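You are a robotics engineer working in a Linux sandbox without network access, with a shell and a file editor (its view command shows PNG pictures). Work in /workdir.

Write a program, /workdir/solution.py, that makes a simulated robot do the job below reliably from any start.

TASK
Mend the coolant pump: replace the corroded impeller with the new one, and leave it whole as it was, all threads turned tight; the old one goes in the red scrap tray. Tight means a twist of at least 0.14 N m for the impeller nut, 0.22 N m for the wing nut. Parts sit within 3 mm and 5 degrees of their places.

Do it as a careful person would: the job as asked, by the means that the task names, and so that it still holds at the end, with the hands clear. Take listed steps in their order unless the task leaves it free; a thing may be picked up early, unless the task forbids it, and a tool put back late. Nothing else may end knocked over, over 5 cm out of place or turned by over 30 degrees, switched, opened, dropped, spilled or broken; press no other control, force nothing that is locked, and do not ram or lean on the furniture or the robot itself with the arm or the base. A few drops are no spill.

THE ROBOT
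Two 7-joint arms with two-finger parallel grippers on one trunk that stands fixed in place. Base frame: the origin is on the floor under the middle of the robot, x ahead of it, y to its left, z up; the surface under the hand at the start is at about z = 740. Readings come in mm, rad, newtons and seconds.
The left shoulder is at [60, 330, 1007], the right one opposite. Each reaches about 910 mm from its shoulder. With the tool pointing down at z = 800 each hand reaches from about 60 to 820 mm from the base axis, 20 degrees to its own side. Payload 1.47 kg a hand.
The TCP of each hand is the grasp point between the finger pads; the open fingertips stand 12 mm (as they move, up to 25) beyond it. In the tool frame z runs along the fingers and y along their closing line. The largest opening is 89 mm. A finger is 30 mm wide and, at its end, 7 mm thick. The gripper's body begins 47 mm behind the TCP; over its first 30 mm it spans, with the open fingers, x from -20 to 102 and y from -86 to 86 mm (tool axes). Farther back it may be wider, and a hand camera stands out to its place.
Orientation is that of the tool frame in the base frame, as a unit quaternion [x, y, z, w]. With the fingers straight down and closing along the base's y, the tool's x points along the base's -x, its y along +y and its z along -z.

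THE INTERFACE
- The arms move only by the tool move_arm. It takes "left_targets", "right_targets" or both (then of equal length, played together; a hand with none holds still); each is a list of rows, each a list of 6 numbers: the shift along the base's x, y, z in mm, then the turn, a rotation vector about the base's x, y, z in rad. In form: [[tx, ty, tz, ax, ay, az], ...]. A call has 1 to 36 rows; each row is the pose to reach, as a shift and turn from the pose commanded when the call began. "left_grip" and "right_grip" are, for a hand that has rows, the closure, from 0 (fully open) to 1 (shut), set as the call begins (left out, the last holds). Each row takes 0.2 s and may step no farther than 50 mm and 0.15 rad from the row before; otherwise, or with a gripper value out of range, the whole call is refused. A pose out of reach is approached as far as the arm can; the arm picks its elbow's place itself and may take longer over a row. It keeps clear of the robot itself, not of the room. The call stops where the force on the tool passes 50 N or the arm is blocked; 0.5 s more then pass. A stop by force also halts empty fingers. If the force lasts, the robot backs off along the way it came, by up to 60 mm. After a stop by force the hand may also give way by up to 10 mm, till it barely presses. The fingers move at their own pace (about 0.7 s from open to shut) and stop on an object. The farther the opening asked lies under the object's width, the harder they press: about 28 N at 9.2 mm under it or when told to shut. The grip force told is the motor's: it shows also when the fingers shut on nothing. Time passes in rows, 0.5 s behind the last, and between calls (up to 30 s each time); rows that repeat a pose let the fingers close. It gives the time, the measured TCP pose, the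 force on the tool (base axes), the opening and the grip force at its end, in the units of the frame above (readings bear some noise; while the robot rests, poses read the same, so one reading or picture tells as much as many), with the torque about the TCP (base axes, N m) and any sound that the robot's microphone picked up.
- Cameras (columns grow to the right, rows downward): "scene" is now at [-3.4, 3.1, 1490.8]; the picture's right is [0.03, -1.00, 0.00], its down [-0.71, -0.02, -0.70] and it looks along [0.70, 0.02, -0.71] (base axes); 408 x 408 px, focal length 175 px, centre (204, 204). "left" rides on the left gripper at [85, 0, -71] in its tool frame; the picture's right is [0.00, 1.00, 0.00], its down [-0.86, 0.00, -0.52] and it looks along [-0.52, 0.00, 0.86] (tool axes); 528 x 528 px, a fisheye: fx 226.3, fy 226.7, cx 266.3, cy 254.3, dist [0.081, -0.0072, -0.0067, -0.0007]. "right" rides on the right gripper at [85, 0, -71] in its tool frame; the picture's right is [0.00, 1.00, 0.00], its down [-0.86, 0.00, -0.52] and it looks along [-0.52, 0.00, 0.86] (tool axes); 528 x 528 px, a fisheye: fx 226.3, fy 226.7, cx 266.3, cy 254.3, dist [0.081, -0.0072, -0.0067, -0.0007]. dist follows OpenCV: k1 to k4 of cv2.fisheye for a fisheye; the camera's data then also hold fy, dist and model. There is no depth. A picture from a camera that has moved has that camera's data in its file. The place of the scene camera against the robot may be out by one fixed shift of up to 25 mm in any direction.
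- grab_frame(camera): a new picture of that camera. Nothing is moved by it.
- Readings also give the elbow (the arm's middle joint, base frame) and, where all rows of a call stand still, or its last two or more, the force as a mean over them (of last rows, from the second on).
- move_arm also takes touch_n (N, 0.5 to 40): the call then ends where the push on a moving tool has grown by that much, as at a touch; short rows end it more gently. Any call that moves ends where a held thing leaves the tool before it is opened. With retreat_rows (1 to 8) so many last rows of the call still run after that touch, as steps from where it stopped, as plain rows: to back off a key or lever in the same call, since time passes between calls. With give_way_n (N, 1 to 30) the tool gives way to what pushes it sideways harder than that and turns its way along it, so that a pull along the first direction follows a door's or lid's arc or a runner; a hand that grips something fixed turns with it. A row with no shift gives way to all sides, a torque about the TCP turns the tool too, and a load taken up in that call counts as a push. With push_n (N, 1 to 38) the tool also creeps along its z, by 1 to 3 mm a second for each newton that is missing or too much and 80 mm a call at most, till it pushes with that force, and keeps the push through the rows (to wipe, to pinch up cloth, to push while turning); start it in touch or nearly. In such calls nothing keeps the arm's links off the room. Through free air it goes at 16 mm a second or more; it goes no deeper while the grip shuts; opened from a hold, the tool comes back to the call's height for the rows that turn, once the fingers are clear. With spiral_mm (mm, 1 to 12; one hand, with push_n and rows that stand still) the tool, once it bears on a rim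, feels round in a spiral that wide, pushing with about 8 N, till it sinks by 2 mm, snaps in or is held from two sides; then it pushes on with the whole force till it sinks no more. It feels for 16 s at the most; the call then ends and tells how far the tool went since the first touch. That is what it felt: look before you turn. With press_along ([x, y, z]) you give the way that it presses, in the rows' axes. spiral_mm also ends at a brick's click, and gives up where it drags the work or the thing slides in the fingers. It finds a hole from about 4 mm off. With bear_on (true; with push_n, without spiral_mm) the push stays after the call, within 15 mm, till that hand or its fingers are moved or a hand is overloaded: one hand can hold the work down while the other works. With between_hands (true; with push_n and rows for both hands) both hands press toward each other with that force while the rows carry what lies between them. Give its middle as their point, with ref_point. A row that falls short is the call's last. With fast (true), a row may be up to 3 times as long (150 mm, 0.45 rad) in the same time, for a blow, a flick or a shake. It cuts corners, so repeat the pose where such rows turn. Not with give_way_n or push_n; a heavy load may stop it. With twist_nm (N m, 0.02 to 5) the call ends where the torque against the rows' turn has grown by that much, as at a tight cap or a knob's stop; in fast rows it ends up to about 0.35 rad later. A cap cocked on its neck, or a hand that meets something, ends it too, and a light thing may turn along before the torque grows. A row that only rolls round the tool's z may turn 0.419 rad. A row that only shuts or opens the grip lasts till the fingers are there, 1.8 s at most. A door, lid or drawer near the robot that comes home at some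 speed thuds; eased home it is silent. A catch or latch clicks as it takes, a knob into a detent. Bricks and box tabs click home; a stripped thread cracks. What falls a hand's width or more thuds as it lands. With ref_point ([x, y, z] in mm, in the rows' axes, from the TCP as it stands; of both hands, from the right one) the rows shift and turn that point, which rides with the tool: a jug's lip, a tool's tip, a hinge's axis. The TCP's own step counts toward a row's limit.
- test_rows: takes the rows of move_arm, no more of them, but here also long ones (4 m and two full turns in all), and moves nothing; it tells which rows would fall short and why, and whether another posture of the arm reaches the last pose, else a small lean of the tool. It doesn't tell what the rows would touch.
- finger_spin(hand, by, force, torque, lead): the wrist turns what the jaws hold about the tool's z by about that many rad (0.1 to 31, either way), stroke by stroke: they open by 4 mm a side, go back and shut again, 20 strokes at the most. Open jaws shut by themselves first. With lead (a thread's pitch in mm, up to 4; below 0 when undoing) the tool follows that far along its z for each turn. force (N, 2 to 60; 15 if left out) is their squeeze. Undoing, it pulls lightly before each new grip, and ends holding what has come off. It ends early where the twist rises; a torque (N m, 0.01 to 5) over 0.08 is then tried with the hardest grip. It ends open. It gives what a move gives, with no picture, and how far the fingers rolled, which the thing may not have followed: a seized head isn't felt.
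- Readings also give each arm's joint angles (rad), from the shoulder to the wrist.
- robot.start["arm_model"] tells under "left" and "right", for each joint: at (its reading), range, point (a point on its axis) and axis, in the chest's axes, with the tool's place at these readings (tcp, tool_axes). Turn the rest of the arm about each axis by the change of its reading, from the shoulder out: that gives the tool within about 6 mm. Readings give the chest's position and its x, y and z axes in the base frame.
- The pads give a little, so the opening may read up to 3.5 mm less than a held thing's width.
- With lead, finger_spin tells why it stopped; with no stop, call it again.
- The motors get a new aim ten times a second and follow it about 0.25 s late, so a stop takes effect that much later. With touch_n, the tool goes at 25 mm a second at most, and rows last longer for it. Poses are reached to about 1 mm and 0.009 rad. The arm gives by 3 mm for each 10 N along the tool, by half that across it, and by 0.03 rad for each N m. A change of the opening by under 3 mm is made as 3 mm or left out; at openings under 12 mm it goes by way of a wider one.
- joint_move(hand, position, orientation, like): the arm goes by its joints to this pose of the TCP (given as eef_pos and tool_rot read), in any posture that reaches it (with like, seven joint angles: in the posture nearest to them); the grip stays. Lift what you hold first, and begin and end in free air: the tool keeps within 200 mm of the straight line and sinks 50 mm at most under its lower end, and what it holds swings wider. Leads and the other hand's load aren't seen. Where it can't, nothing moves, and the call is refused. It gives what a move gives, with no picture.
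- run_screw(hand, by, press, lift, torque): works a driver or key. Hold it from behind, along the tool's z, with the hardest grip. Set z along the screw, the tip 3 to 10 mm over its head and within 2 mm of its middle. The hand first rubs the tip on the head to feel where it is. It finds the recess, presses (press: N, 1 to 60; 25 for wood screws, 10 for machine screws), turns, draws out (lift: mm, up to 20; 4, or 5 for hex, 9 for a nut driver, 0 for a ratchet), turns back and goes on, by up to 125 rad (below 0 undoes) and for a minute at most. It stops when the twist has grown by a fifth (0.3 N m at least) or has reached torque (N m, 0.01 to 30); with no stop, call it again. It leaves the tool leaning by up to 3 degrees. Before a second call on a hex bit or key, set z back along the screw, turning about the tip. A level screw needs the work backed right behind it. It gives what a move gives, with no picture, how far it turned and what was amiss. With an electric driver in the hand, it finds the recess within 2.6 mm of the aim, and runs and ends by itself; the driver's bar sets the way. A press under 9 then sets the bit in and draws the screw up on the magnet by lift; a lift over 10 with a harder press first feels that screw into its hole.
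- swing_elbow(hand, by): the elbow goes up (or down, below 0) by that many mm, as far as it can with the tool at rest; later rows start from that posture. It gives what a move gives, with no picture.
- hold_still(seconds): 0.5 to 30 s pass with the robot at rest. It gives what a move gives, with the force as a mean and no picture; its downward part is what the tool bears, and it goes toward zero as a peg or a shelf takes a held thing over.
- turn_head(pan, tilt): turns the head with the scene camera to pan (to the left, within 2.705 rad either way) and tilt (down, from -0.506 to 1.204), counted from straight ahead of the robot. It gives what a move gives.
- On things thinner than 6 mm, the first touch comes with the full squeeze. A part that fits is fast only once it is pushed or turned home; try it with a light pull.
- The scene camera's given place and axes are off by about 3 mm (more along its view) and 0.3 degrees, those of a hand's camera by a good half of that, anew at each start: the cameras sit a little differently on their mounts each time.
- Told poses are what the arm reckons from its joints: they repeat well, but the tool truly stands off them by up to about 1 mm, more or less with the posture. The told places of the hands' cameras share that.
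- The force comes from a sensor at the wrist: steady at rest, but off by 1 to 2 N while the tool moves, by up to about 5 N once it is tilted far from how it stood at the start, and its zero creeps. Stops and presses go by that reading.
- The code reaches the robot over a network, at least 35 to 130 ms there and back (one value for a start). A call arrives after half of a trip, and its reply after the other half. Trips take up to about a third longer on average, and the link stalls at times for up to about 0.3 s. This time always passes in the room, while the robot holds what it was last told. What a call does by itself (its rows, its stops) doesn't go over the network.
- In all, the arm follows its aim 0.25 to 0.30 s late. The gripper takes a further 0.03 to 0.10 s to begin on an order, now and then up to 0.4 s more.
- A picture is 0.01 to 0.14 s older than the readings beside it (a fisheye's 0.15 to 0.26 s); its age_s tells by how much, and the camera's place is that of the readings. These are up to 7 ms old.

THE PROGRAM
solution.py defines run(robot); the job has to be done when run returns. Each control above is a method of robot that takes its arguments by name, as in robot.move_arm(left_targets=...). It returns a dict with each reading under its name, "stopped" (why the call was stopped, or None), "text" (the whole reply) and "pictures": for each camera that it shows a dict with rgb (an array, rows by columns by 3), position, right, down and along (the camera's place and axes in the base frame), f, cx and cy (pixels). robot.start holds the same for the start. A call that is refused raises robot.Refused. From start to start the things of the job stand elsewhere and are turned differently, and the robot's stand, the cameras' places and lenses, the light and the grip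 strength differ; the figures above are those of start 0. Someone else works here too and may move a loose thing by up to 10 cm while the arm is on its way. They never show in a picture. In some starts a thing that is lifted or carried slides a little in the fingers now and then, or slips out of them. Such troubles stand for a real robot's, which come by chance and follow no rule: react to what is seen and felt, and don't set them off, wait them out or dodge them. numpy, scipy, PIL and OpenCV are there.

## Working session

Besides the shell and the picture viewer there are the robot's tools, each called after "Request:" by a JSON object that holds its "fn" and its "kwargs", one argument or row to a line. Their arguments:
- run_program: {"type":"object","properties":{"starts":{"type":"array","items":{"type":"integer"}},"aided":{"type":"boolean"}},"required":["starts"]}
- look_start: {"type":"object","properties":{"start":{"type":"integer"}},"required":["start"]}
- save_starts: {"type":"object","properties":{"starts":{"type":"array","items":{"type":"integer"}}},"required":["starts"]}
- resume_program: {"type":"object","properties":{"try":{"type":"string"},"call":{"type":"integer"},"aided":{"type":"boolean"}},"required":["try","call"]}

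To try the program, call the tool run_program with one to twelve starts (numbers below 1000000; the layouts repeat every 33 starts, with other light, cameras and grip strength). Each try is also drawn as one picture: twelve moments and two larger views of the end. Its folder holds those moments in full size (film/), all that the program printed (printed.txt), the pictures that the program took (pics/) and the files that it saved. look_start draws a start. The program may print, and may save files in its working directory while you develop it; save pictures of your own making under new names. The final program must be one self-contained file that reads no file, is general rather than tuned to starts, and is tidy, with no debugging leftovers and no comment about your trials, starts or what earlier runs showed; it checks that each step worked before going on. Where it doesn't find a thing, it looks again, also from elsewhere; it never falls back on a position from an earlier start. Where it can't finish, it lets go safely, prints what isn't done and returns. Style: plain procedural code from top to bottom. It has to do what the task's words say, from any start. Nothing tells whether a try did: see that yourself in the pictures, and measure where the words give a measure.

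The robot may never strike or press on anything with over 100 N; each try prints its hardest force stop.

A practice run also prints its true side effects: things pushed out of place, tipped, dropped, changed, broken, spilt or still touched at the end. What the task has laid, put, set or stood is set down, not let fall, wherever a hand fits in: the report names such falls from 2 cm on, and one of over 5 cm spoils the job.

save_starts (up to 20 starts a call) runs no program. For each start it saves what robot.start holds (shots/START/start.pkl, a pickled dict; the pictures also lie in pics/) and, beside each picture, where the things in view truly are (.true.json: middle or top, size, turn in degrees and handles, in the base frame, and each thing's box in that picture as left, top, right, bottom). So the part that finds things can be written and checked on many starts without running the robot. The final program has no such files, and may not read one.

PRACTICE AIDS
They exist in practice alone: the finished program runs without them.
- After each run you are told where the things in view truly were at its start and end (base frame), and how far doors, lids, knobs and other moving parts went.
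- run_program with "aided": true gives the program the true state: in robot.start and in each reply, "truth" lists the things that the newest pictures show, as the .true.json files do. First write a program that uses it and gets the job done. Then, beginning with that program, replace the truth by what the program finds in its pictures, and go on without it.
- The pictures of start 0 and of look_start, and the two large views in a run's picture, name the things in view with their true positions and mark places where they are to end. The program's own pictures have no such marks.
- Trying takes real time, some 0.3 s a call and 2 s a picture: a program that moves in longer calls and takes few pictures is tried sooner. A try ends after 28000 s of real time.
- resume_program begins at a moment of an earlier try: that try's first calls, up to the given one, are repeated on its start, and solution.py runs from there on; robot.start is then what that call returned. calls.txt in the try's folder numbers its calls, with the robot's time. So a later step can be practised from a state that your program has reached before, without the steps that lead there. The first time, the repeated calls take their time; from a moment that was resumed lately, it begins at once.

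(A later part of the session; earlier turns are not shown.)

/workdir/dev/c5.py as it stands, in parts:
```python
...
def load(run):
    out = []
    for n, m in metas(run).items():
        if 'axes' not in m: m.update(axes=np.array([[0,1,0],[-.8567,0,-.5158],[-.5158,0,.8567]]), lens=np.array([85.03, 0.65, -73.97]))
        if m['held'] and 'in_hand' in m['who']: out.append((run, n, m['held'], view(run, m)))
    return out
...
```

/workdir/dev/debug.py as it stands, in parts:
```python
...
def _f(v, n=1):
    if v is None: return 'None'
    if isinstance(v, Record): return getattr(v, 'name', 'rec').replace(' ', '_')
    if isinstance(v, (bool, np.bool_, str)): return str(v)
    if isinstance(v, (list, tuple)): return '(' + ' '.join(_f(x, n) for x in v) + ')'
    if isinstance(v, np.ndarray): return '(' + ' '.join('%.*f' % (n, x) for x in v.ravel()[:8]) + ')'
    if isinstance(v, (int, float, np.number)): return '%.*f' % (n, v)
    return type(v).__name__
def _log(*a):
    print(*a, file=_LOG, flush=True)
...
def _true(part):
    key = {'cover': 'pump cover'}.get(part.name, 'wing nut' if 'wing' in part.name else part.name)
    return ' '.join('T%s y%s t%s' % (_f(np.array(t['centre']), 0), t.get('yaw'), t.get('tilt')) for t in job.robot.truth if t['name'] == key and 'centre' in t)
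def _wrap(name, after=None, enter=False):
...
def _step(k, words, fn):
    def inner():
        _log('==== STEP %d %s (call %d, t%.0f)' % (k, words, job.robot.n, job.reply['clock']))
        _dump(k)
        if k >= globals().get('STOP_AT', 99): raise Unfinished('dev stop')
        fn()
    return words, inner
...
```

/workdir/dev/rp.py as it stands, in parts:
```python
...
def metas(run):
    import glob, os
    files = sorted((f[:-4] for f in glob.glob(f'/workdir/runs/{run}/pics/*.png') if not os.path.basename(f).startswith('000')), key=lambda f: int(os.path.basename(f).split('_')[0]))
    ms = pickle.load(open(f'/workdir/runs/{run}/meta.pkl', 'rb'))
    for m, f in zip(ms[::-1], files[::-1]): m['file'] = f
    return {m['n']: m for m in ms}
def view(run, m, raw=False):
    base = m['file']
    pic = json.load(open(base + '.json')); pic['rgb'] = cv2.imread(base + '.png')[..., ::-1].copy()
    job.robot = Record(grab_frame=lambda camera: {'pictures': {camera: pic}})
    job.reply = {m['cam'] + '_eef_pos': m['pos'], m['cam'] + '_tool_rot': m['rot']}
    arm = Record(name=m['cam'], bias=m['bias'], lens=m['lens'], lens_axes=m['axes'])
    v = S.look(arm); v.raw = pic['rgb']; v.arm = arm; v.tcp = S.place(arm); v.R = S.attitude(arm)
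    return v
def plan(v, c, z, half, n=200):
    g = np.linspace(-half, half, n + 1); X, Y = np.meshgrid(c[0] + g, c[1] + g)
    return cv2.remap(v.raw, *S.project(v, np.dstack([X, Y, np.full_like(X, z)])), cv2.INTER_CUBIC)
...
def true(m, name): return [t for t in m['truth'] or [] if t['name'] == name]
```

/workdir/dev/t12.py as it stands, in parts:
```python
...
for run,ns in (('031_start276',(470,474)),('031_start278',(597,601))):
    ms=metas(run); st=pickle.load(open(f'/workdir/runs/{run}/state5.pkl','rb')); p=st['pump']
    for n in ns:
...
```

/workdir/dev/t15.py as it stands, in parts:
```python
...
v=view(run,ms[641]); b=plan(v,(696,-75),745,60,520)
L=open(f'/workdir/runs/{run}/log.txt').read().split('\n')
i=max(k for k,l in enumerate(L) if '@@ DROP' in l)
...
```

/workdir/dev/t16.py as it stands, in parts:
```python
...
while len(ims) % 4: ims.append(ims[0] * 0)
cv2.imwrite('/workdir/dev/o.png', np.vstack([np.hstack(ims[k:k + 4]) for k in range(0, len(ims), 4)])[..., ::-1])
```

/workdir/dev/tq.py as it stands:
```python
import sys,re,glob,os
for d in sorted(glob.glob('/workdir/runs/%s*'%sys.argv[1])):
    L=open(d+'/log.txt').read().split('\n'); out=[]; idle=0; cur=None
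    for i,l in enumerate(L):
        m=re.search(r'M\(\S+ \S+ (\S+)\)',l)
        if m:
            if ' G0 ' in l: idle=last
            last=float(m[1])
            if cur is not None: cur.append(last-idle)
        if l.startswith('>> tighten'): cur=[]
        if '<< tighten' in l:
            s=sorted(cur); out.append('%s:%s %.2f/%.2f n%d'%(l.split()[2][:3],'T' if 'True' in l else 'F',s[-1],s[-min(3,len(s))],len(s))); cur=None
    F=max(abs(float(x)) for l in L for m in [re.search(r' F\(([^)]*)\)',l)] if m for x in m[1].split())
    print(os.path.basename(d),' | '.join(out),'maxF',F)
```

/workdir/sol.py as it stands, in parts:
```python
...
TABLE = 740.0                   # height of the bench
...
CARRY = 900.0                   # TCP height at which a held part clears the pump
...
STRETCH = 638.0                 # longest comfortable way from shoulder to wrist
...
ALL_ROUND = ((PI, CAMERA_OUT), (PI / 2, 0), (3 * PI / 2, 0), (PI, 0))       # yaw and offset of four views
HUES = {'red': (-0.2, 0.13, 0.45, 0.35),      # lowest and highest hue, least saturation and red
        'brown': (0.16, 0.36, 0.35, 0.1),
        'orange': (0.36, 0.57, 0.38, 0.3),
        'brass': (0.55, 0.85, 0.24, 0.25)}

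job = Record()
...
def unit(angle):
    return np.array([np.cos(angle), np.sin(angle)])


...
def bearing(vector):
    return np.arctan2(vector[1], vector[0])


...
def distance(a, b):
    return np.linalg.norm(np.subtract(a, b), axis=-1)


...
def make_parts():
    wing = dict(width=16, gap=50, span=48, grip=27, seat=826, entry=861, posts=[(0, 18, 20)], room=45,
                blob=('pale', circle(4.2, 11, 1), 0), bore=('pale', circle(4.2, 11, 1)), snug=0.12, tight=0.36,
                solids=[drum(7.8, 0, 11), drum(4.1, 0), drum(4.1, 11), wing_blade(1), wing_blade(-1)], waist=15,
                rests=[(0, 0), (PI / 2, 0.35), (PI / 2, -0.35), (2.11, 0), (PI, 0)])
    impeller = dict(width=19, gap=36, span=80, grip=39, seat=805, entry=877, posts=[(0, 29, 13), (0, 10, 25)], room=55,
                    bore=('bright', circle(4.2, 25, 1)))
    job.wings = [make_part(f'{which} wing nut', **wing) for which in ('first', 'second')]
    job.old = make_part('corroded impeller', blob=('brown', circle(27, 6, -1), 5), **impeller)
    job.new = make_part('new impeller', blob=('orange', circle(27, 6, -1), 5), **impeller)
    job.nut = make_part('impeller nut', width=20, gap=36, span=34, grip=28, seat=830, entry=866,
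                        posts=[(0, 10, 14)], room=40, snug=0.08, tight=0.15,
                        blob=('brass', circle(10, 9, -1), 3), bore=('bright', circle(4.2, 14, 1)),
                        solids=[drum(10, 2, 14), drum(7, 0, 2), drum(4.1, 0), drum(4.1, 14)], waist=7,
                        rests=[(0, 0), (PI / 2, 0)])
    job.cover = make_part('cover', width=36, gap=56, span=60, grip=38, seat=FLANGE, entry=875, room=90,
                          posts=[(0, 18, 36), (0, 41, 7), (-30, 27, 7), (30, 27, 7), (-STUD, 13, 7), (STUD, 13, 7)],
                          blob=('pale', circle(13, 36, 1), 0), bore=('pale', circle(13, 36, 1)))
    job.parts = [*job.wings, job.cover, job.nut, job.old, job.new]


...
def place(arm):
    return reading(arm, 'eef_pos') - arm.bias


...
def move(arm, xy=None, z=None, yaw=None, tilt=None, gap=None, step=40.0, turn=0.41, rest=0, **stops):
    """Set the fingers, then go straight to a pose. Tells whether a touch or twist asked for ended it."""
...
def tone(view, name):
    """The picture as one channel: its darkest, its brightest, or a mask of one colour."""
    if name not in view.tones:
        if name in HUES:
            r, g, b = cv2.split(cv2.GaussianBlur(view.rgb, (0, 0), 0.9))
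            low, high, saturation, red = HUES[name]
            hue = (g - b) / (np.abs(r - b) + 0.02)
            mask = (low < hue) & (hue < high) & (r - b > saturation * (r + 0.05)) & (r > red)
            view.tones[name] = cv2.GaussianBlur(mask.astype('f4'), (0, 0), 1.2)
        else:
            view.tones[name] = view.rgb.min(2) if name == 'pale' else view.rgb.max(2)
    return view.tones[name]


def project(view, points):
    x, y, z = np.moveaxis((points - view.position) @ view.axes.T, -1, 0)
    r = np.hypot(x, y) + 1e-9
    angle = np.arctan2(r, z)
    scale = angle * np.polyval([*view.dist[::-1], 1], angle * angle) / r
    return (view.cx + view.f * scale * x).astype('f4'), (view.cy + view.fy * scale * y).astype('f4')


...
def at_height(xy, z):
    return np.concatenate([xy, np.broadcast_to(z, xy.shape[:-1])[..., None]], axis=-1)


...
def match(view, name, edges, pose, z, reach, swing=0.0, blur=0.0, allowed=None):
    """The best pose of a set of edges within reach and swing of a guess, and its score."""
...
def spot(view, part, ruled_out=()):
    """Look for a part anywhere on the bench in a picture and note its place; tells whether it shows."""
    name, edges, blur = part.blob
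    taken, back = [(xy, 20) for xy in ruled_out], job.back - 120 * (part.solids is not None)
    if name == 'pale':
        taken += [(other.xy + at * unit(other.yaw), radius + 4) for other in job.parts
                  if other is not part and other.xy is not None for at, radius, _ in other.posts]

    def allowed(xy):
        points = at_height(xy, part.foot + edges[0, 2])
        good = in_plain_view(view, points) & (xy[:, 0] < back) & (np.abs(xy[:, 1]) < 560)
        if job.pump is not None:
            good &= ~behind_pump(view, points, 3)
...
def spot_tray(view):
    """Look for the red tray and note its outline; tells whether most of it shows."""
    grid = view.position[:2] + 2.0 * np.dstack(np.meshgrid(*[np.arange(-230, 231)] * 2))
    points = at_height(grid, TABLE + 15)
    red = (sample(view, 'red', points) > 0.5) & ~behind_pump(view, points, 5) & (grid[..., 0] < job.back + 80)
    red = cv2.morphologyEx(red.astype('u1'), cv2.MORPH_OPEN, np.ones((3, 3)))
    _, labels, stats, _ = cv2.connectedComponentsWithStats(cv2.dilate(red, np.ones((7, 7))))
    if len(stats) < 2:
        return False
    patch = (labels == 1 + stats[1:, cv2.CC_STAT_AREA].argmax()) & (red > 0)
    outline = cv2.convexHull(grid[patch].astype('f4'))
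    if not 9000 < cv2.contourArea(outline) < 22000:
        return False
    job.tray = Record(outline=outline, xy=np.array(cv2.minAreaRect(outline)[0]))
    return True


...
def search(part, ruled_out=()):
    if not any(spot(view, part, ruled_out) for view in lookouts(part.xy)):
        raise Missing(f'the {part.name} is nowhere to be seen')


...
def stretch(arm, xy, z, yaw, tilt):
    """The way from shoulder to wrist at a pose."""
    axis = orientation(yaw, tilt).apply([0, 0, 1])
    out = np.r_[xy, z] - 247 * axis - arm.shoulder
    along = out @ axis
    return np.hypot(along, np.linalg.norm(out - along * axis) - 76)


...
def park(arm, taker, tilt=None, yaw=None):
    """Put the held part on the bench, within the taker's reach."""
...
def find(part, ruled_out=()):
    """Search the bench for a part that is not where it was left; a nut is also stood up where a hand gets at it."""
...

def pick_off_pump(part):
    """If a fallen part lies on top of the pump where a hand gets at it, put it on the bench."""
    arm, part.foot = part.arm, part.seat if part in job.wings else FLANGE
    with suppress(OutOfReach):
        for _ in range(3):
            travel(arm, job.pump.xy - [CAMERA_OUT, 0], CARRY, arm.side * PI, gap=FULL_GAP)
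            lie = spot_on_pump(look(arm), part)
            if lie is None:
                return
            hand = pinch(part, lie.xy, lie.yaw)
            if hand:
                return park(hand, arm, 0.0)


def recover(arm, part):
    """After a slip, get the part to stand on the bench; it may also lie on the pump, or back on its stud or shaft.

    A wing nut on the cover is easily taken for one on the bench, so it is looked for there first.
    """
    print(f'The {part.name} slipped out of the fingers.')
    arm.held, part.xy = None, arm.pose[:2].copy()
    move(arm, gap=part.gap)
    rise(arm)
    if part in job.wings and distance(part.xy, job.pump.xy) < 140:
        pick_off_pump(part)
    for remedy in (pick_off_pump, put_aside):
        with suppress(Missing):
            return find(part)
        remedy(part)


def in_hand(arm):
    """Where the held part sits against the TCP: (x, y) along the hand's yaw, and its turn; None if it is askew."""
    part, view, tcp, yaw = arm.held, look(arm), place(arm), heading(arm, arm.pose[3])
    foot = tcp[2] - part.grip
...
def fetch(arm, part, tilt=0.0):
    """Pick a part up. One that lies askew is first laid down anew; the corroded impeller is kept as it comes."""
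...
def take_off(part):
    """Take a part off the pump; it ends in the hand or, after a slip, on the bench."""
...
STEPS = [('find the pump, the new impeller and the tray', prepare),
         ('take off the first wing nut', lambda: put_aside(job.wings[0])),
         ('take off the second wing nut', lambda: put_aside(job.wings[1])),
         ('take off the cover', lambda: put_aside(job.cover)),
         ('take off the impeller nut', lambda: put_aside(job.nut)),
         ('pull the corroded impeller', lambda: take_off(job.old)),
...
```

```bash
cd /workdir && grep -B4 ">> recover" runs/043_start396/log.txt | cut -c1-170;  sed -n '/>> recover/,/==== STEP 4/p;/==== STEP 7/,$p' runs/043_start396/log.txt | grep -v "pic \|match\|measure\|test_rows ok" | cut -c1-170 | grep -v "^#[0-9]* t[0-9].*j7[-0-9.]*  $" | head -40; python3 dev/tq.py 043
```

```text
>> set_down (right (425.6 -120.6) 740.0 -3.1 0.0)
#146 test_rows ok
#147 t272 r n1 p(685.6 -101.7 900.5) y3.14 l0.002 F(0.2 -1.1 -0.9) M(0.16 0.01 0.01) g35.9 j70.3  
#148 t274 r n7 p(497.7 -115.5 900.8) y3.14 l0.002 F(0.2 -0.8 0.1) M(0.11 0.06 0.00) g0.0 j70.4 STOP:stopped in row 6 (right hand): the held thing left the tool; heard: th
>> recover (right cover)
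>> recover (right cover)
>> find (cover)
>> search (cover ())
  << cover_plate() = (561.784 -116.243 -1.371) 
  << spot(cover) = True (558.6 -110.3) T(558 -112 765) y-96.0 t10
  << search(cover) = None 
  << find(cover) = None 
  << recover(right cover) = None 
  << park(right right) = None 
==== STEP 4 take off the impeller nut (call 155, t280)
==== STEP 7 fit the new impeller (call 264, t472)
>> fetch (right new_impeller)
  << inspect(new_impeller) = True (599.9 -157.5) T(598 -156 753) y-14.0 t0
  << inspect(new_impeller) = True (598.2 -157.6) T(598 -156 753) y-14.0 t0
>> grasp (right new_impeller -2.6 0.2)
#278 t490 r n9 to4 p(598.5 -157.7 786.8) y-2.56 l0.170 F(0.5 -0.4 2.4) M(0.07 0.16 0.02) g35.9 j70.1 STOP:stopped in row 9 (right hand): the force on the tool changed 
  << grasp(right new_impeller) = False 
  << inspect(new_impeller) = True (598.2 -157.1) T(598 -156 753) y-14.0 t0
>> grasp (right new_impeller -3.1 0.2)
#286 t499 r n9 to4 p(598.7 -157.6 786.5) y-3.08 l0.174 F(0.3 -0.5 1.6) M(0.04 0.06 0.01) g35.9 j70.8 STOP:stopped in row 9 (right hand): the force on the tool changed 
  << grasp(right new_impeller) = False 
  << inspect(new_impeller) = True (597.8 -157.0) T(598 -156 753) y-14.0 t0
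>> grasp (right new_impeller -3.1 0.2)
#291 t505 r n9 to4 p(597.9 -156.2 786.3) y-3.08 l0.174 F(0.8 -0.4 2.0) M(0.09 0.08 0.00) g35.9 j70.8 STOP:stopped in row 9 (right hand): the force on the tool changed 
  << grasp(right new_impeller) = False 
043_start392 imp:T 0.23/0.19 n12 | sec:T 0.38/0.31 n12 | fir:T 0.38/0.30 n14 maxF 8.5
043_start393 imp:T 0.23/0.20 n10 | sec:T 0.43/0.21 n14 | fir:T 0.44/0.30 n11 maxF 8.0
043_start394 imp:T 0.20/0.18 n10 | sec:T 0.42/0.33 n10 | fir:T 0.45/0.27 n15 maxF 9.3
043_start395 imp:T 0.23/0.21 n10 | sec:T 0.41/0.25 n11 | fir:T 0.46/0.27 n11 maxF 7.9
043_start396  maxF 9.5
043_start397 imp:T 0.19/0.19 n10 | sec:T 0.44/0.32 n12 | fir:T 0.36/0.25 n14 maxF 9.5
043_start398 imp:T 0.21/0.19 n10 | sec:T 0.46/0.35 n9 | fir:T 0.39/0.19 n12 maxF 8.0
043_start399 imp:T 0.23/0.19 n10 | sec:T 0.48/0.28 n15 | fir:T 0.42/0.27 n14 maxF 8.1
043_start400 imp:T 0.20/0.18 n12 | sec:T 0.39/0.21 n12 | fir:T 0.43/0.28 n15 maxF 10.5
043_start401 imp:T 0.24/0.18 n10 | sec:T 0.39/0.22 n10 | fir:T 0.43/0.24 n11 maxF 8.5
043_start402 imp:T 0.19/0.17 n12 | sec:T 0.37/0.27 n11 | fir:T 0.36/0.21 n10 maxF 8.1
043_start403  maxF 19.4
```

```bash
cd /workdir && sed -n '/^#30[0-9] /,/>> park (right right 0.0)/p' runs/043_start403/log.txt | grep -v "pic \|test_rows ok" | cut -c1-150 | sed 's/ j7.*//' | awk '/match|G0|to3|to10|to4/' | head -24; echo ....; sed -n '/<< fetch(left corroded_impeller)/,$p' runs/043_start403/log.txt | grep -v "pic \|test_rows ok" | cut -c1-190 | head -40
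```

```text
  << match() = ((684.43 -15.04 0.00) 0.54) brown
#311 t506 r n9 to4 p(684.2 -25.9 862.4) y1.90 l0.003 F(0.4 0.2 0.1) M(-0.04 0.05 0.00) g79.6
#312 t511 r n19 to3 p(684.7 -26.2 835.7) y1.90 l0.002 F(0.1 -0.6 1.9) M(-0.04 0.15 0.01) g80.0
#314 t513 r n1 G0 p(675.5 -11.5 845.6) y1.86 l0.007 F(-19.4 10.2 13.3) M(-0.77 -0.01 -1.86) g25.6
#315 t514 r n5 to10 p(676.2 -11.1 845.9) y1.84 l0.020 F(3.1 2.5 -0.3) M(-0.40 -0.08 -0.67) g23.1
  << match() = ((684.25 -15.60 0.00) 0.52) brown
#329 t530 r n9 to4 p(683.9 -26.2 862.0) y1.90 l0.006 F(0.4 -0.4 -0.2) M(0.06 0.07 0.00) g80.0
#330 t534 r n19 to3 p(684.4 -26.2 835.5) y1.90 l0.004 F(0.3 -0.1 1.7) M(-0.03 0.05 -0.01) g80.0
#332 t536 r n1 G0 p(685.0 -24.6 844.1) y1.90 l0.008 F(-1.0 0.4 8.7) M(0.10 0.10 -0.04) g0.0
  << match() = ((683.51 -79.86 0.00) 0.73) brown
#345 t553 r n9 to4 p(683.6 -79.9 862.4) y-1.78 l0.004 F(0.3 0.0 0.1) M(0.00 0.04 0.00) g80.0
#346 t557 r n19 to3 p(684.1 -79.3 835.7) y-1.78 l0.004 F(0.9 0.0 1.4) M(0.04 0.11 -0.01) g80.0
#348 t560 r n1 G0 p(684.5 -78.0 843.4) y-1.78 l0.000 F(-1.5 0.7 8.6) M(0.03 0.28 -0.01) g47.2
#349 t561 r n5 to10 p(683.3 -80.0 856.3) y-1.78 l0.003 F(0.1 -0.1 -1.4) M(0.00 0.02 0.00) g47.2
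....
  << fetch(left corroded_impeller) = None 
  << tray_place(right) = ((716.06 102.26) -2.56 0.35) 
#434 t637 r n4 p(351.5 -281.3 900.4) y-3.14 l0.000 F(0.4 -0.1 -1.4) M(0.01 0.05 0.00) g56.1 j70.2  
#435 t639 r n5 p(351.4 -280.0 900.8) y-2.56 l0.345 F(0.9 -0.1 -1.2) M(0.02 0.14 0.04) g56.1 j7-0.4  
#436 t642 r n14 p(716.4 101.2 901.3) y-2.57 l0.345 F(1.0 -0.1 0.5) M(0.00 0.19 0.03) g56.1 j7-0.1  
#437 t643 r n2 p(715.9 102.4 900.6) y-2.57 l0.345 F(0.7 -0.1 -1.0) M(0.00 0.12 0.03) g56.1 j7-0.1  
  << spot_tray() = True (721.5 100.6) A12826 [724.0, 101.0, 744.0]
  << tray_place(right) = ((721.46 100.64) -2.17 0.44) 
#440 t645 r n3 p(715.6 103.0 901.1) y-2.17 l0.424 F(0.7 0.0 -1.2) M(0.00 0.12 0.06) g56.1 j7-0.6  
#441 t646 r n1 p(721.6 100.2 901.4) y-2.17 l0.423 F(0.8 -0.2 -1.0) M(0.02 0.11 0.05) g56.1 j7-0.6  
#442 t646 r n2 p(721.5 100.4 900.9) y-2.17 l0.422 F(0.5 -0.3 -1.4) M(0.03 0.08 0.03) g56.1 j7-0.6  
  << spot_tray() = True (732.7 111.8) A11852 [724.0, 101.0, 744.0]
  << tray_place(right) = ((732.65 111.81) -2.43 0.44) 
#445 t648 r n2 p(721.9 100.4 901.3) y-2.43 l0.428 F(0.9 -0.2 -1.2) M(0.02 0.13 0.07) g56.1 j7-0.3  
#446 t649 r n1 p(732.8 111.6 900.3) y-2.43 l0.428 F(0.8 -0.5 -1.3) M(0.06 0.12 0.06) g56.1 j7-0.2  
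#447 t650 r n2 p(732.6 111.8 900.8) y-2.43 l0.428 F(0.9 -0.5 -1.2) M(0.06 0.14 0.05) g56.1 j7-0.2  
  << spot_tray() = True (733.0 114.6) A9580 [724.0, 101.0, 744.0]
  << tray_place(right) = None 
  << tray_place(left) = None 
  << tray_place(right) = None 
  << tray_place(left) = None 
  << tray_place(right) = None 
  << tray_place(left) = None 
  << tray_place(right) = None 
  << tray_place(left) = None 
  << tray_place(right) = None 
  << tray_place(left) = None 
  << tray_place(right) = None 
#449 t651 r n2 to6 p(732.6 111.7 906.4) y-2.43 l0.428 F(0.7 0.0 -1.1) M(-0.02 0.11 0.04) g56.1 j7-0.2  
>> park (right right)
  << free_spot(right right) = ((424.80 -270.04) -2.43) 
>> set_down (right (424.8 -270.0) 740.0 -2.4 0.4)
#451 t654 r n13 p(423.9 -270.2 900.1) y-2.43 l0.428 F(1.1 -0.1 -0.9) M(-0.02 0.18 0.05) g56.1 j7-0.9  
#452 t656 r n3 p(424.9 -270.2 824.6) y-2.43 l0.428 F(0.7 -0.3 -1.1) M(0.01 0.11 0.06) g56.1 j7-1.3  
#453 t657 r n6 to4 p(424.9 -269.8 798.2) y-2.43 l0.428 F(1.0 0.0 -0.6) M(-0.02 0.18 0.05) g56.1 j7-1.7  
#454 t662 r n19 to3 p(425.4 -270.0 766.3) y-2.43 l0.429 F(1.2 -0.3 -0.2) M(0.06 0.18 0.07) g56.1 j7-2.1 STOP:stopped in row 18 (right hand): the force on the tool change 
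#455 t662 r n1 G66 p(425.4 -270.0 766.3) y-2.43 l0.429 F(0.9 -0.5 0.4) M(0.05 0.15 0.08) g66.4 j7-2.1  
#456 t664 r n2 p(425.0 -269.8 825.3) y-2.43 l0.426 F(1.3 -0.4 0.0) M(0.06 0.20 0.09) g66.4 j7-1.3  
  << set_down(right) = True 
  << park(right right) = None 
```

```bash
cd /workdir && grep -h "spot_tray() = True" runs/04[23]_*/log.txt | sed 's/.* A\([0-9]*\) .*/\1/' | sort -n | awk '{a[NR]=$1} END {for (i=1;i<=NR;i+=int(NR/16)) printf "%s ", a[i]; print a[NR]}'; cd dev && cat > t19.py <<'EOF'
from rp import *
import glob, os
ims = []
for run in sorted(glob.glob('/workdir/runs/041_*')) + ['043_start403']:
    run = os.path.basename(run)
    ms = metas(run)
    if not os.path.exists(f'/workdir/runs/{run}/state5.pkl'): continue
    vars(job).update(pickle.load(open(f'/workdir/runs/{run}/state5.pkl', 'rb')))
    log = open(f'/workdir/runs/{run}/log.txt').read()
    import re
    k = log.find('>> recover (left corroded'); k = k if k > 0 else log.find('>> recover (right corroded')
    n0 = int(re.search(r'#(\d+)', log[k:])[1])
    pick = [m for m in ms.values() if 'pick_off_pump' in m['who'] and m['n'] > n0]
    if not pick: continue
    m = pick[0]; v = view(run, m)
    def colour(xy, z, r):
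        pts = S.at_height(xy + np.array([r * S.unit(a) for a in np.arange(0, 6.28, 0.3)]), z)
        c = np.median(cv2.remap(v.rgb, *S.project(v, pts[None]), 1)[0], axis=0); R, G, B = c
        return 'r%.2f hue %.2f sat %.2f' % (R, (G - B) / (abs(R - B) + .02), (R - B) / (R + .05))
    t = true(m, 'corroded impeller')
    print(run, 'gasket', colour(job.pump.xy + [0, 45], 819, 5), '|', colour(job.pump.xy - [0, 45], 819, 5), '| imp', t and colour(np.array(t[0]['centre'][:2]), t[0]['centre'][2], 16), t and t[0]['tilt'])
    ims.append(plan(v, job.pump.xy, 825, 90, 220))
while len(ims) % 5: ims.append(ims[0] * 0)
cv2.imwrite('/workdir/dev/o.png', np.vstack([np.hstack(ims[k:k + 5]) for k in range(0, len(ims), 5)])[..., ::-1])
EOF
python3 t19.py
```

```text
9580 13318 13684 14210 14364 14692 14768 14836 14890 14946 15056 15124 15198 15300 15446 15936 16346 16492
041_start343 gasket r0.91 hue 0.17 sat 0.58 | r0.69 hue 0.23 sat 0.56 | imp r0.37 hue 0.25 sat 0.50 0
041_start345 gasket r0.96 hue 0.15 sat 0.58 | r0.95 hue 0.14 sat 0.57 | imp r0.42 hue 0.26 sat 0.55 0
041_start346 gasket r0.96 hue 0.23 sat 0.62 | r0.96 hue 0.22 sat 0.63 | imp [] []
041_start348 gasket r0.97 hue 0.20 sat 0.60 | r0.94 hue 0.18 sat 0.61 | imp r0.68 hue 0.34 sat 0.69 140
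041_start350 gasket r0.85 hue 0.19 sat 0.60 | r0.90 hue 0.17 sat 0.61 | imp r0.53 hue 0.24 sat 0.61 70
041_start352 gasket r0.95 hue 0.18 sat 0.58 | r0.91 hue 0.17 sat 0.58 | imp r0.84 hue 0.33 sat 0.65 180
041_start353 gasket r0.93 hue 0.19 sat 0.61 | r0.74 hue 0.20 sat 0.62 | imp r0.34 hue 0.23 sat 0.51 0
041_start355 gasket r0.97 hue 0.20 sat 0.62 | r0.95 hue 0.19 sat 0.61 | imp r0.50 hue 0.41 sat 0.52 140
043_start403 gasket r0.81 hue 0.17 sat 0.56 | r0.87 hue 0.17 sat 0.56 | imp r0.45 hue 0.28 sat 0.52 17
```

View /workdir/dev/o.png

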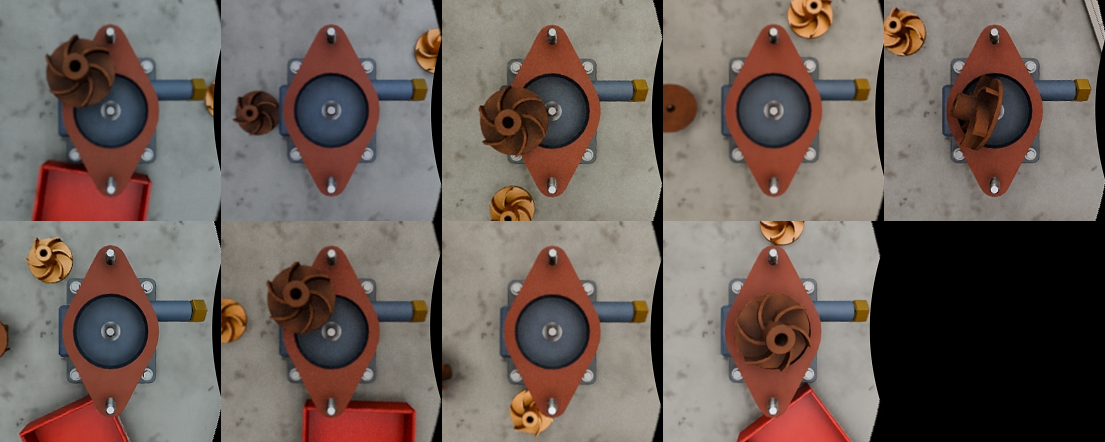

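```bash
cd /workdir && python3 - <<'EOF'
s = open('sol.py').read()
def sub(old, new):
    global s
    assert s.count(old) == 1, old
    s = s.replace(old, new)
sub('''HUES = {'red': (-0.2, 0.13, 0.45, 0.35),      # lowest and highest hue, least saturation and red
        'brown': (0.16, 0.36, 0.35, 0.1),
        'orange': (0.36, 0.57, 0.38, 0.3),
        'brass': (0.55, 0.85, 0.24, 0.25)}
''', '''HUES = {'red': (-0.2, 0.13, 0.45, 0.35, np.inf),        # range of hue, least saturation, range of red
        'brown': (0.16, 0.36, 0.35, 0.1, np.inf),
        'dark brown': (0.16, 0.36, 0.35, 0.1, 0.62),    # tells the corroded impeller from the gasket
        'orange': (0.36, 0.57, 0.38, 0.3, np.inf),
        'brass': (0.55, 0.85, 0.24, 0.25, np.inf)}
''')
sub('''            low, high, saturation, red = HUES[name]
''', '''            low, high, saturation, dim, bright = HUES[name]
''')
sub('''(r - b > saturation * (r + 0.05)) & (r > red)''', '''(r - b > saturation * (r + 0.05)) & (dim < r) & (r < bright)''')
sub('''        name, edges, blur = part.blob
        pose, score = match(view, name, edges, np.r_[pump.xy, 0]''', '''        name, edges, blur = part.blob
        name = 'dark brown' if part is job.old else name
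        pose, score = match(view, name, edges, np.r_[pump.xy, 0]''')
sub('''    """Look for the red tray and note its outline; tells whether most of it shows."""''',
    '''    """Look for the red tray and note its outline; tells whether most of it shows, or part of it in its known place."""''')
sub('''    if not 9000 < cv2.contourArea(outline) < 22000:
        return False
''', '''    area = cv2.contourArea(outline)
    if job.tray and 7000 < area < 13500 and min(map(depth_in_tray, outline[:, 0])) > -8:
        return True
    if not 9000 < area < 22000:
        return False
''')
sub('''    A wing nut on the cover is easily taken for one on the bench, so it is looked for there first.
    """''', '''    A wing nut on the cover is easily taken for one on the bench, so it is looked for there first.
    The cover is not left where it may lie on other parts.
    """''')
sub('''        with suppress(Missing):
            return find(part)
        remedy(part)
''', '''        with suppress(Missing):
            find(part)
            break
        remedy(part)
    if part is job.cover and sum(p.foot == TABLE and distance(p.xy, part.xy) < 115 for p in job.parts) > 1:
        fetch(arm, part)
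        park(arm, arm)
''')
open('sol.py', 'w').write(s)
EOF
awk 'length > 120 {print FILENAME": "FNR": "length}' sol.py
cd dev && sed -i "s/^    ims.append(plan.*/    job.old.foot = 819; r = S.spot_on_pump(v, job.old); print('    ->', r and (r.score, r.xy), t and t[0]['centre']); ims.append(plan(v, job.pump.xy, 825, 90, 220))/" t19.py && python3 t19.py | grep -- "->"
cat > h6.py <<'EOF'

# ---- HARNESS: let the cover go over other parts, and the old impeller over its shaft
_wrap('spot_on_pump', lambda r, v, p: ('%.2f %s ' % (r.score, _f(r.xy)) if r else '') + _true(p)); _wrap('pinch', None, True); _wrap('pick_off_pump', None, True); _wrap('pick_up', None, True)
def _cover():
    job.rng = rng = np.random.default_rng(int(abs(job.robot.start['left_eef_pos'][0] * 10)))
    part, arm = job.cover, job.cover.arm
    take_off(part)
    if arm.held is None: return
    near = [p for p in (job.new, *job.wings) if p.xy[0] < job.pump.xy[0] - 70 and stretch(arm, p.xy, CARRY, 0, 0) < STRETCH - 30]
    xy = near[0].xy + rng.uniform(25, 55) * unit(bearing(job.pump.xy - near[0].xy) + rng.choice([-1, 1]) * rng.uniform(1.2, 2))
    move(arm, z=CARRY); move(arm, xy)
    _log('@@ DROP cover by', near[0].name, _f(xy - near[0].xy))
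    recover(arm, part)
    _log('@@ DONE', part.name, _true(part))
def _old():
    part, arm = job.old, job.old.arm
    take_off(part)
    if arm.held is None: return
    move(arm, part.home + job.rng.uniform(0, 3) * unit(job.rng.uniform(0, 6.3)), arm.pose[2] + job.rng.uniform(0, 14))
    _log('@@ DROP old', _f(arm.pose[:3] - [*part.home, 0]))
    recover(arm, part)
    _log('@@ DONE', part.name, _true(part))
STEPS[3] = _step(3, 'cover', _cover); STEPS[5] = _step(5, 'old', _old)
EOF
cd .. && cat sol.py dev/debug.py dev/h6.py > solution.py && python3 -c "import solution"
```

```text
    -> (np.float32(0.8270507), array([ 609.03, -131.42])) [610.0, -131.0, 832.0]
    -> None [540.0, 3.0, 753.0]
    -> (np.float32(0.7148372), array([554.72, -43.07])) []
    -> None [461.0, -4.0, 756.0]
    -> (np.float32(0.51699924), array([572.86, 100.82])) [567.0, 99.0, 835.0]
    -> None [487.0, -40.0, 752.0]
    -> (np.float32(0.8478579), array([559.82, -76.35])) [560.0, -77.0, 832.0]
    -> None [498.0, 151.0, 756.0]
    -> None [687.0, -48.0, 846.0]
```

Request:
{"fn": "run_program", "kwargs": {
  "starts": [396,403,404,405,406,407,408,409,410,411,412,413],
  "aided": true
}}

```text
start 396: the program ran to its end; ended at 397 s after 251 calls; force stops 0; side effects: none; picture: runs/044_start396/film.png
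truly, at the start (base frame, mm): new impeller middle [598.0, -156.0, 753.0], turned -14.0 degrees; pump cover middle [685.0, -100.0, 837.0], turned -90.0 degrees; wing nut middle [685.0, -40.0, 836.0], turned -90.0 degrees; wing nut middle [685.0, -160.0, 836.0], turned -90.0 degrees; red scrap tray top [676.0, 54.0, 744.0], turned -49.0 degrees
truly, at the end (base frame, mm): new impeller middle [598.0, -156.0, 753.0], turned -14.0 degrees; pump cover middle [630.0, -194.0, 772.0], turned -84.0 degrees; wing nut middle [506.0, -239.0, 750.0], turned -97.0 degrees; wing nut middle [585.0, -300.0, 750.0], turned -96.0 degrees; corroded impeller middle [685.0, -100.0, 817.0], turned -90.0 degrees; red scrap tray top [676.0, 54.0, 744.0], turned -49.0 degrees
The cover slipped out of the fingers.
Stopped: the cover lies where no hand gets at it.
Not done: cover; take off the impeller nut; old; put it in the scrap tray; fit the new impeller; tighten the impeller nut; fit the cover; tighten one wing nut; tighten the other wing nut; check the work.

start 403: the program ran to its end; ended at 752 s after 553 calls; force stops 0; side effects: none; picture: runs/044_start403/film.png
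truly, at the start (base frame, mm): new impeller middle [696.0, -188.0, 753.0], turned -115.0 degrees; pump cover middle [685.0, -50.0, 837.0], turned -90.0 degrees; wing nut middle [685.0, 10.0, 836.0], turned -90.0 degrees; wing nut middle [685.0, -110.0, 836.0], turned -90.0 degrees; red scrap tray top [724.0, 101.0, 744.0], turned 53.0 degrees; scrap tray middle [724.0, 101.0, 752.0], turned 53.0 degrees
truly, at the end (base frame, mm): new impeller middle [696.0, -188.0, 753.0], turned -115.0 degrees; pump cover middle [479.0, 39.0, 758.0], turned -86.0 degrees; wing nut middle [527.0, 113.0, 747.0], turned 87.0 degrees; wing nut middle [506.0, -189.0, 750.0], turned -96.0 degrees; corroded impeller middle [685.0, -50.0, 817.0], turned -90.0 degrees; red scrap tray top [724.0, 101.0, 744.0], turned 53.0 degrees
The cover slipped out of the fingers.
Stopped: the cover cannot be picked up.
Not done: cover; take off the impeller nut; old; put it in the scrap tray; fit the new impeller; tighten the impeller nut; fit the cover; tighten one wing nut; tighten the other wing nut; check the work.

start 404: the program ran to its end; ended at 1086 s after 830 calls; force stops 0; side effects: none; picture: runs/044_start404/film.png
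truly, at the start (base frame, mm): new impeller middle [642.0, -200.0, 753.0], turned -137.0 degrees; pump cover middle [585.0, -50.0, 837.0], turned -90.0 degrees; impeller nut middle [585.0, -50.0, 837.0], turned -90.0 degrees; wing nut middle [585.0, 10.0, 836.0], turned -90.0 degrees; wing nut middle [585.0, -110.0, 836.0], turned -90.0 degrees; red scrap tray top [579.0, 109.0, 744.0], turned -165.0 degrees; scrap tray middle [579.0, 109.0, 752.0], turned -165.0 degrees
truly, at the end (base frame, mm): new impeller middle [642.0, -200.0, 753.0], turned -137.0 degrees; pump cover middle [382.0, -149.0, 758.0], turned -77.0 degrees; impeller nut middle [585.0, -50.0, 837.0], turned -90.0 degrees; wing nut middle [433.0, -339.0, 747.0], turned 19.0 degrees; wing nut middle [493.0, -250.0, 750.0], turned -90.0 degrees; corroded impeller middle [585.0, -50.0, 817.0], turned -90.0 degrees; red scrap tray top [574.0, 107.0, 744.0], turned -165.0 degrees
The second wing nut slipped out of the fingers.
The cover slipped out of the fingers.
Stopped: the cover lies where no hand gets at it.
Not done: cover; take off the impeller nut; old; put it in the scrap tray; fit the new impeller; tighten the impeller nut; fit the cover; tighten one wing nut; tighten the other wing nut; check the work.

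start 405: the program ran to its end; ended at 1024 s after 696 calls; force stops 0; side effects: none; picture: runs/044_start405/film.png
truly, at the start (base frame, mm): new impeller middle [508.0, 96.0, 753.0], turned -113.0 degrees; pump cover middle [585.0, 0.0, 837.0], turned -90.0 degrees; impeller nut middle [585.0, 0.0, 837.0], turned -90.0 degrees; wing nut middle [585.0, 60.0, 836.0], turned -90.0 degrees; wing nut middle [585.0, -60.0, 836.0], turned -90.0 degrees; red scrap tray top [722.0, -81.0, 744.0], turned -91.0 degrees
truly, at the end (base frame, mm): new impeller middle [585.0, 0.0, 818.0], turned 55.0 degrees; pump cover middle [580.0, 121.0, 764.0], turned -91.0 degrees; wing nut middle [405.0, 140.0, 750.0], turned -98.0 degrees; wing nut middle [345.0, 60.0, 750.0], turned -95.0 degrees; corroded impeller middle [717.0, -102.0, 757.0], turned 97.0 degrees; red scrap tray top [722.0, -81.0, 744.0], turned -91.0 degrees
The cover slipped out of the fingers.
The corroded impeller slipped out of the fingers.
Stopped: the right arm does not reach far enough.
Not done: fit the cover; tighten one wing nut; tighten the other wing nut; check the work.

start 406: the program ran to its end; ended at 1217 s after 771 calls; force stops 0; side effects: none; picture: runs/044_start406/film.png
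truly, at the start (base frame, mm): new impeller middle [711.0, -213.0, 753.0], turned 126.0 degrees; pump cover middle [635.0, 0.0, 837.0], turned -90.0 degrees; wing nut middle [635.0, 60.0, 836.0], turned -90.0 degrees; wing nut middle [635.0, -60.0, 836.0], turned -90.0 degrees; red scrap tray top [720.0, 230.0, 744.0], turned -90.0 degrees
truly, at the end (base frame, mm): pump cover middle [635.0, 0.0, 837.0], turned -90.0 degrees; impeller nut middle [635.0, 0.0, 837.0], turned 116.0 degrees; wing nut middle [635.0, 60.0, 836.0], turned -77.0 degrees; wing nut middle [635.0, -60.0, 836.0], turned 101.0 degrees; corroded impeller middle [726.0, 230.0, 757.0], turned 53.0 degrees; red scrap tray top [720.0, 230.0, 744.0], turned -90.0 degrees
The cover slipped out of the fingers.
The corroded impeller slipped out of the fingers.
The pump is mended and the corroded impeller lies in the scrap tray.

start 407: the program ran to its end; ended at 595 s after 370 calls; force stops 0; side effects: none; picture: runs/044_start407/film.png
truly, at the start (base frame, mm): new impeller middle [743.0, -124.0, 753.0], turned -89.0 degrees; pump cover middle [585.0, 50.0, 837.0], turned -90.0 degrees; wing nut middle [585.0, 110.0, 836.0], turned -90.0 degrees; wing nut middle [585.0, -10.0, 836.0], turned -90.0 degrees; red scrap tray top [670.0, 280.0, 744.0], turned -90.0 degrees; scrap tray middle [670.0, 280.0, 752.0], turned -90.0 degrees
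truly, at the end (base frame, mm): new impeller middle [743.0, -124.0, 753.0], turned -89.0 degrees; pump cover middle [405.0, 331.0, 758.0], turned -107.0 degrees; impeller nut middle [305.0, 189.0, 747.0], turned -87.0 degrees; wing nut middle [390.0, 210.0, 750.0], turned -95.0 degrees; wing nut middle [345.0, 110.0, 750.0], turned -94.0 degrees; corroded impeller middle [576.0, 34.0, 835.0], turned -61.0 degrees; red scrap tray top [670.0, 280.0, 744.0], turned -90.0 degrees
The cover slipped out of the fingers.
The corroded impeller slipped out of the fingers.
Stopped: the corroded impeller is not between the fingers.
Not done: old; put it in the scrap tray; fit the new impeller; tighten the impeller nut; fit the cover; tighten one wing nut; tighten the other wing nut; check the work.

start 408: the program ran to its end; ended at 1333 s after 866 calls; force stops 0; side effects: none; picture: runs/044_start408/film.png
truly, at the start (base frame, mm): new impeller middle [600.0, -213.0, 753.0], turned 45.0 degrees; pump cover middle [585.0, 50.0, 837.0], turned -90.0 degrees; wing nut middle [585.0, 110.0, 836.0], turned -90.0 degrees; wing nut middle [585.0, -10.0, 836.0], turned -90.0 degrees; red scrap tray top [670.0, 280.0, 744.0], turned -90.0 degrees; scrap tray middle [670.0, 280.0, 752.0], turned -90.0 degrees
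truly, at the end (base frame, mm): pump cover middle [586.0, 50.0, 837.0], turned -90.0 degrees; impeller nut middle [585.0, 50.0, 837.0], turned 153.0 degrees; wing nut middle [585.0, 110.0, 836.0], turned 103.0 degrees; wing nut middle [585.0, -10.0, 836.0], turned -45.0 degrees; corroded impeller middle [670.0, 283.0, 757.0], turned 61.0 degrees; red scrap tray top [670.0, 280.0, 744.0], turned -90.0 degrees
The cover slipped out of the fingers.
The corroded impeller slipped out of the fingers.
The pump is mended and the corroded impeller lies in the scrap tray.

start 409: the program ran to its end; ended at 1504 s after 1052 calls; force stops 0; side effects: none; picture: runs/044_start409/film.png
truly, at the start (base frame, mm): new impeller middle [783.0, -114.0, 753.0], turned 46.0 degrees; pump cover middle [635.0, -100.0, 837.0], turned -90.0 degrees; wing nut middle [635.0, -40.0, 836.0], turned -90.0 degrees; wing nut middle [635.0, -160.0, 836.0], turned -90.0 degrees; red scrap tray top [609.0, 25.0, 744.0], turned -171.0 degrees; scrap tray middle [609.0, 25.0, 752.0], turned -171.0 degrees
truly, at the end (base frame, mm): new impeller middle [635.0, -100.0, 818.0], turned -78.0 degrees; pump cover middle [635.0, -99.0, 837.0], turned -90.0 degrees; impeller nut middle [635.0, -100.0, 837.0], turned -174.0 degrees; wing nut middle [635.0, -40.0, 836.0], turned -80.0 degrees; wing nut middle [635.0, -160.0, 836.0], turned 102.0 degrees; corroded impeller middle [611.0, 27.0, 757.0], turned 161.0 degrees; red scrap tray top [609.0, 25.0, 744.0], turned -171.0 degrees
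The cover slipped out of the fingers.
The corroded impeller slipped out of the fingers.
The pump is mended and the corroded impeller lies in the scrap tray.

start 410: the program ran to its end; ended at 1827 s after 1615 calls; force stops 0; side effects: none; picture: runs/044_start410/film.png
truly, at the start (base frame, mm): new impeller middle [498.0, 170.0, 753.0], turned 148.0 degrees; pump cover middle [585.0, 100.0, 837.0], turned -90.0 degrees; impeller nut middle [585.0, 100.0, 837.0], turned -90.0 degrees; wing nut middle [585.0, 160.0, 836.0], turned -90.0 degrees; wing nut middle [585.0, 40.0, 836.0], turned -90.0 degrees; red scrap tray top [670.0, 330.0, 744.0], turned -90.0 degrees; scrap tray middle [670.0, 330.0, 752.0], turned -90.0 degrees
truly, at the end (base frame, mm): new impeller middle [680.0, 335.0, 757.0], turned 113.0 degrees; pump cover middle [325.0, 121.0, 758.0], turned -124.0 degrees; impeller nut middle [366.0, 320.0, 747.0], turned -93.0 degrees; wing nut middle [406.0, 240.0, 750.0], turned -94.0 degrees; wing nut middle [513.0, 320.0, 750.0], turned -82.0 degrees; corroded impeller middle [615.0, 92.0, 830.0], turned -110.0 degrees; red scrap tray top [678.0, 325.0, 744.0], turned -87.0 degrees
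The second wing nut slipped out of the fingers.
The second wing nut slipped out of the fingers.
The cover slipped out of the fingers.
The corroded impeller slipped out of the fingers.
The corroded impeller slipped out of the fingers.
Stopped: the corroded impeller does not get into the tray.
Not done: put it in the scrap tray; fit the new impeller; tighten the impeller nut; fit the cover; tighten one wing nut; tighten the other wing nut; check the work.

start 411: the program ran to its end; ended at 1277 s after 852 calls; force stops 0; side effects: none; picture: runs/044_start411/film.png
truly, at the start (base frame, mm): new impeller middle [770.0, -76.0, 753.0], turned -56.0 degrees; pump cover middle [635.0, 0.0, 837.0], turned -90.0 degrees; wing nut middle [635.0, 60.0, 836.0], turned -90.0 degrees; wing nut middle [635.0, -60.0, 836.0], turned -90.0 degrees; red scrap tray top [720.0, 230.0, 744.0], turned -90.0 degrees; scrap tray middle [720.0, 230.0, 752.0], turned -90.0 degrees
truly, at the end (base frame, mm): pump cover middle [635.0, 0.0, 837.0], turned -90.0 degrees; impeller nut middle [635.0, 0.0, 837.0], turned 171.0 degrees; wing nut middle [635.0, 60.0, 836.0], turned 103.0 degrees; wing nut middle [635.0, -60.0, 836.0], turned 100.0 degrees; corroded impeller middle [723.0, 236.0, 757.0], turned 49.0 degrees; red scrap tray top [720.0, 230.0, 744.0], turned -90.0 degrees
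The cover slipped out of the fingers.
The corroded impeller slipped out of the fingers.
The corroded impeller slipped out of the fingers.
The cover slipped out of the fingers.
The cover slipped out of the fingers.
The cover slipped out of the fingers.
The pump is mended and the corroded impeller lies in the scrap tray.

start 412: the program ran to its end; ended at 1346 s after 896 calls; force stops 0; side effects: none; picture: runs/044_start412/film.png
truly, at the start (base frame, mm): new impeller middle [534.0, 74.0, 753.0], turned -143.0 degrees; pump cover middle [585.0, -50.0, 837.0], turned -90.0 degrees; impeller nut middle [585.0, -50.0, 837.0], turned -90.0 degrees; wing nut middle [585.0, 10.0, 836.0], turned -90.0 degrees; wing nut middle [585.0, -110.0, 836.0], turned -90.0 degrees; red scrap tray top [670.0, 180.0, 744.0], turned -90.0 degrees; scrap tray middle [670.0, 180.0, 752.0], turned -90.0 degrees
truly, at the end (base frame, mm): pump cover middle [585.0, -49.0, 837.0], turned -90.0 degrees; impeller nut middle [585.0, -50.0, 837.0], turned 28.0 degrees; wing nut middle [585.0, 10.0, 836.0], turned -78.0 degrees; wing nut middle [585.0, -110.0, 836.0], turned 103.0 degrees; corroded impeller middle [672.0, 184.0, 757.0], turned 63.0 degrees; red scrap tray top [670.0, 180.0, 744.0], turned -90.0 degrees
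The cover slipped out of the fingers.
The corroded impeller slipped out of the fingers.
The impeller nut slipped out of the fingers.
The first wing nut slipped out of the fingers.
The pump is mended and the corroded impeller lies in the scrap tray.

start 413: the program ran to its end; ended at 675 s after 450 calls; force stops 0; side effects: none; picture: runs/044_start413/film.png
truly, at the start (base frame, mm): new impeller middle [619.0, -196.0, 753.0], turned -43.0 degrees; pump cover middle [585.0, -50.0, 837.0], turned -90.0 degrees; impeller nut middle [585.0, -50.0, 837.0], turned -90.0 degrees; wing nut middle [585.0, 10.0, 836.0], turned -90.0 degrees; wing nut middle [585.0, -110.0, 836.0], turned -90.0 degrees; red scrap tray top [670.0, 180.0, 744.0], turned -90.0 degrees; scrap tray middle [670.0, 180.0, 752.0], turned -90.0 degrees
truly, at the end (base frame, mm): new impeller middle [616.0, -203.0, 753.0], turned -63.0 degrees; pump cover middle [505.0, -289.0, 758.0], turned -73.0 degrees; impeller nut middle [365.0, -270.0, 747.0], turned -94.0 degrees; wing nut middle [424.0, -218.0, 748.0], turned -113.0 degrees; wing nut middle [345.0, -110.0, 750.0], turned -95.0 degrees; corroded impeller middle [587.0, -52.0, 846.0], turned -90.0 degrees; red scrap tray top [670.0, 180.0, 744.0], turned -90.0 degrees
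The cover slipped out of the fingers.
The corroded impeller slipped out of the fingers.
Stopped: the corroded impeller is nowhere to be seen.
Not done: put it in the scrap tray; fit the new impeller; tighten the impeller nut; fit the cover; tighten one wing nut; tighten the other wing nut; check the work.
```

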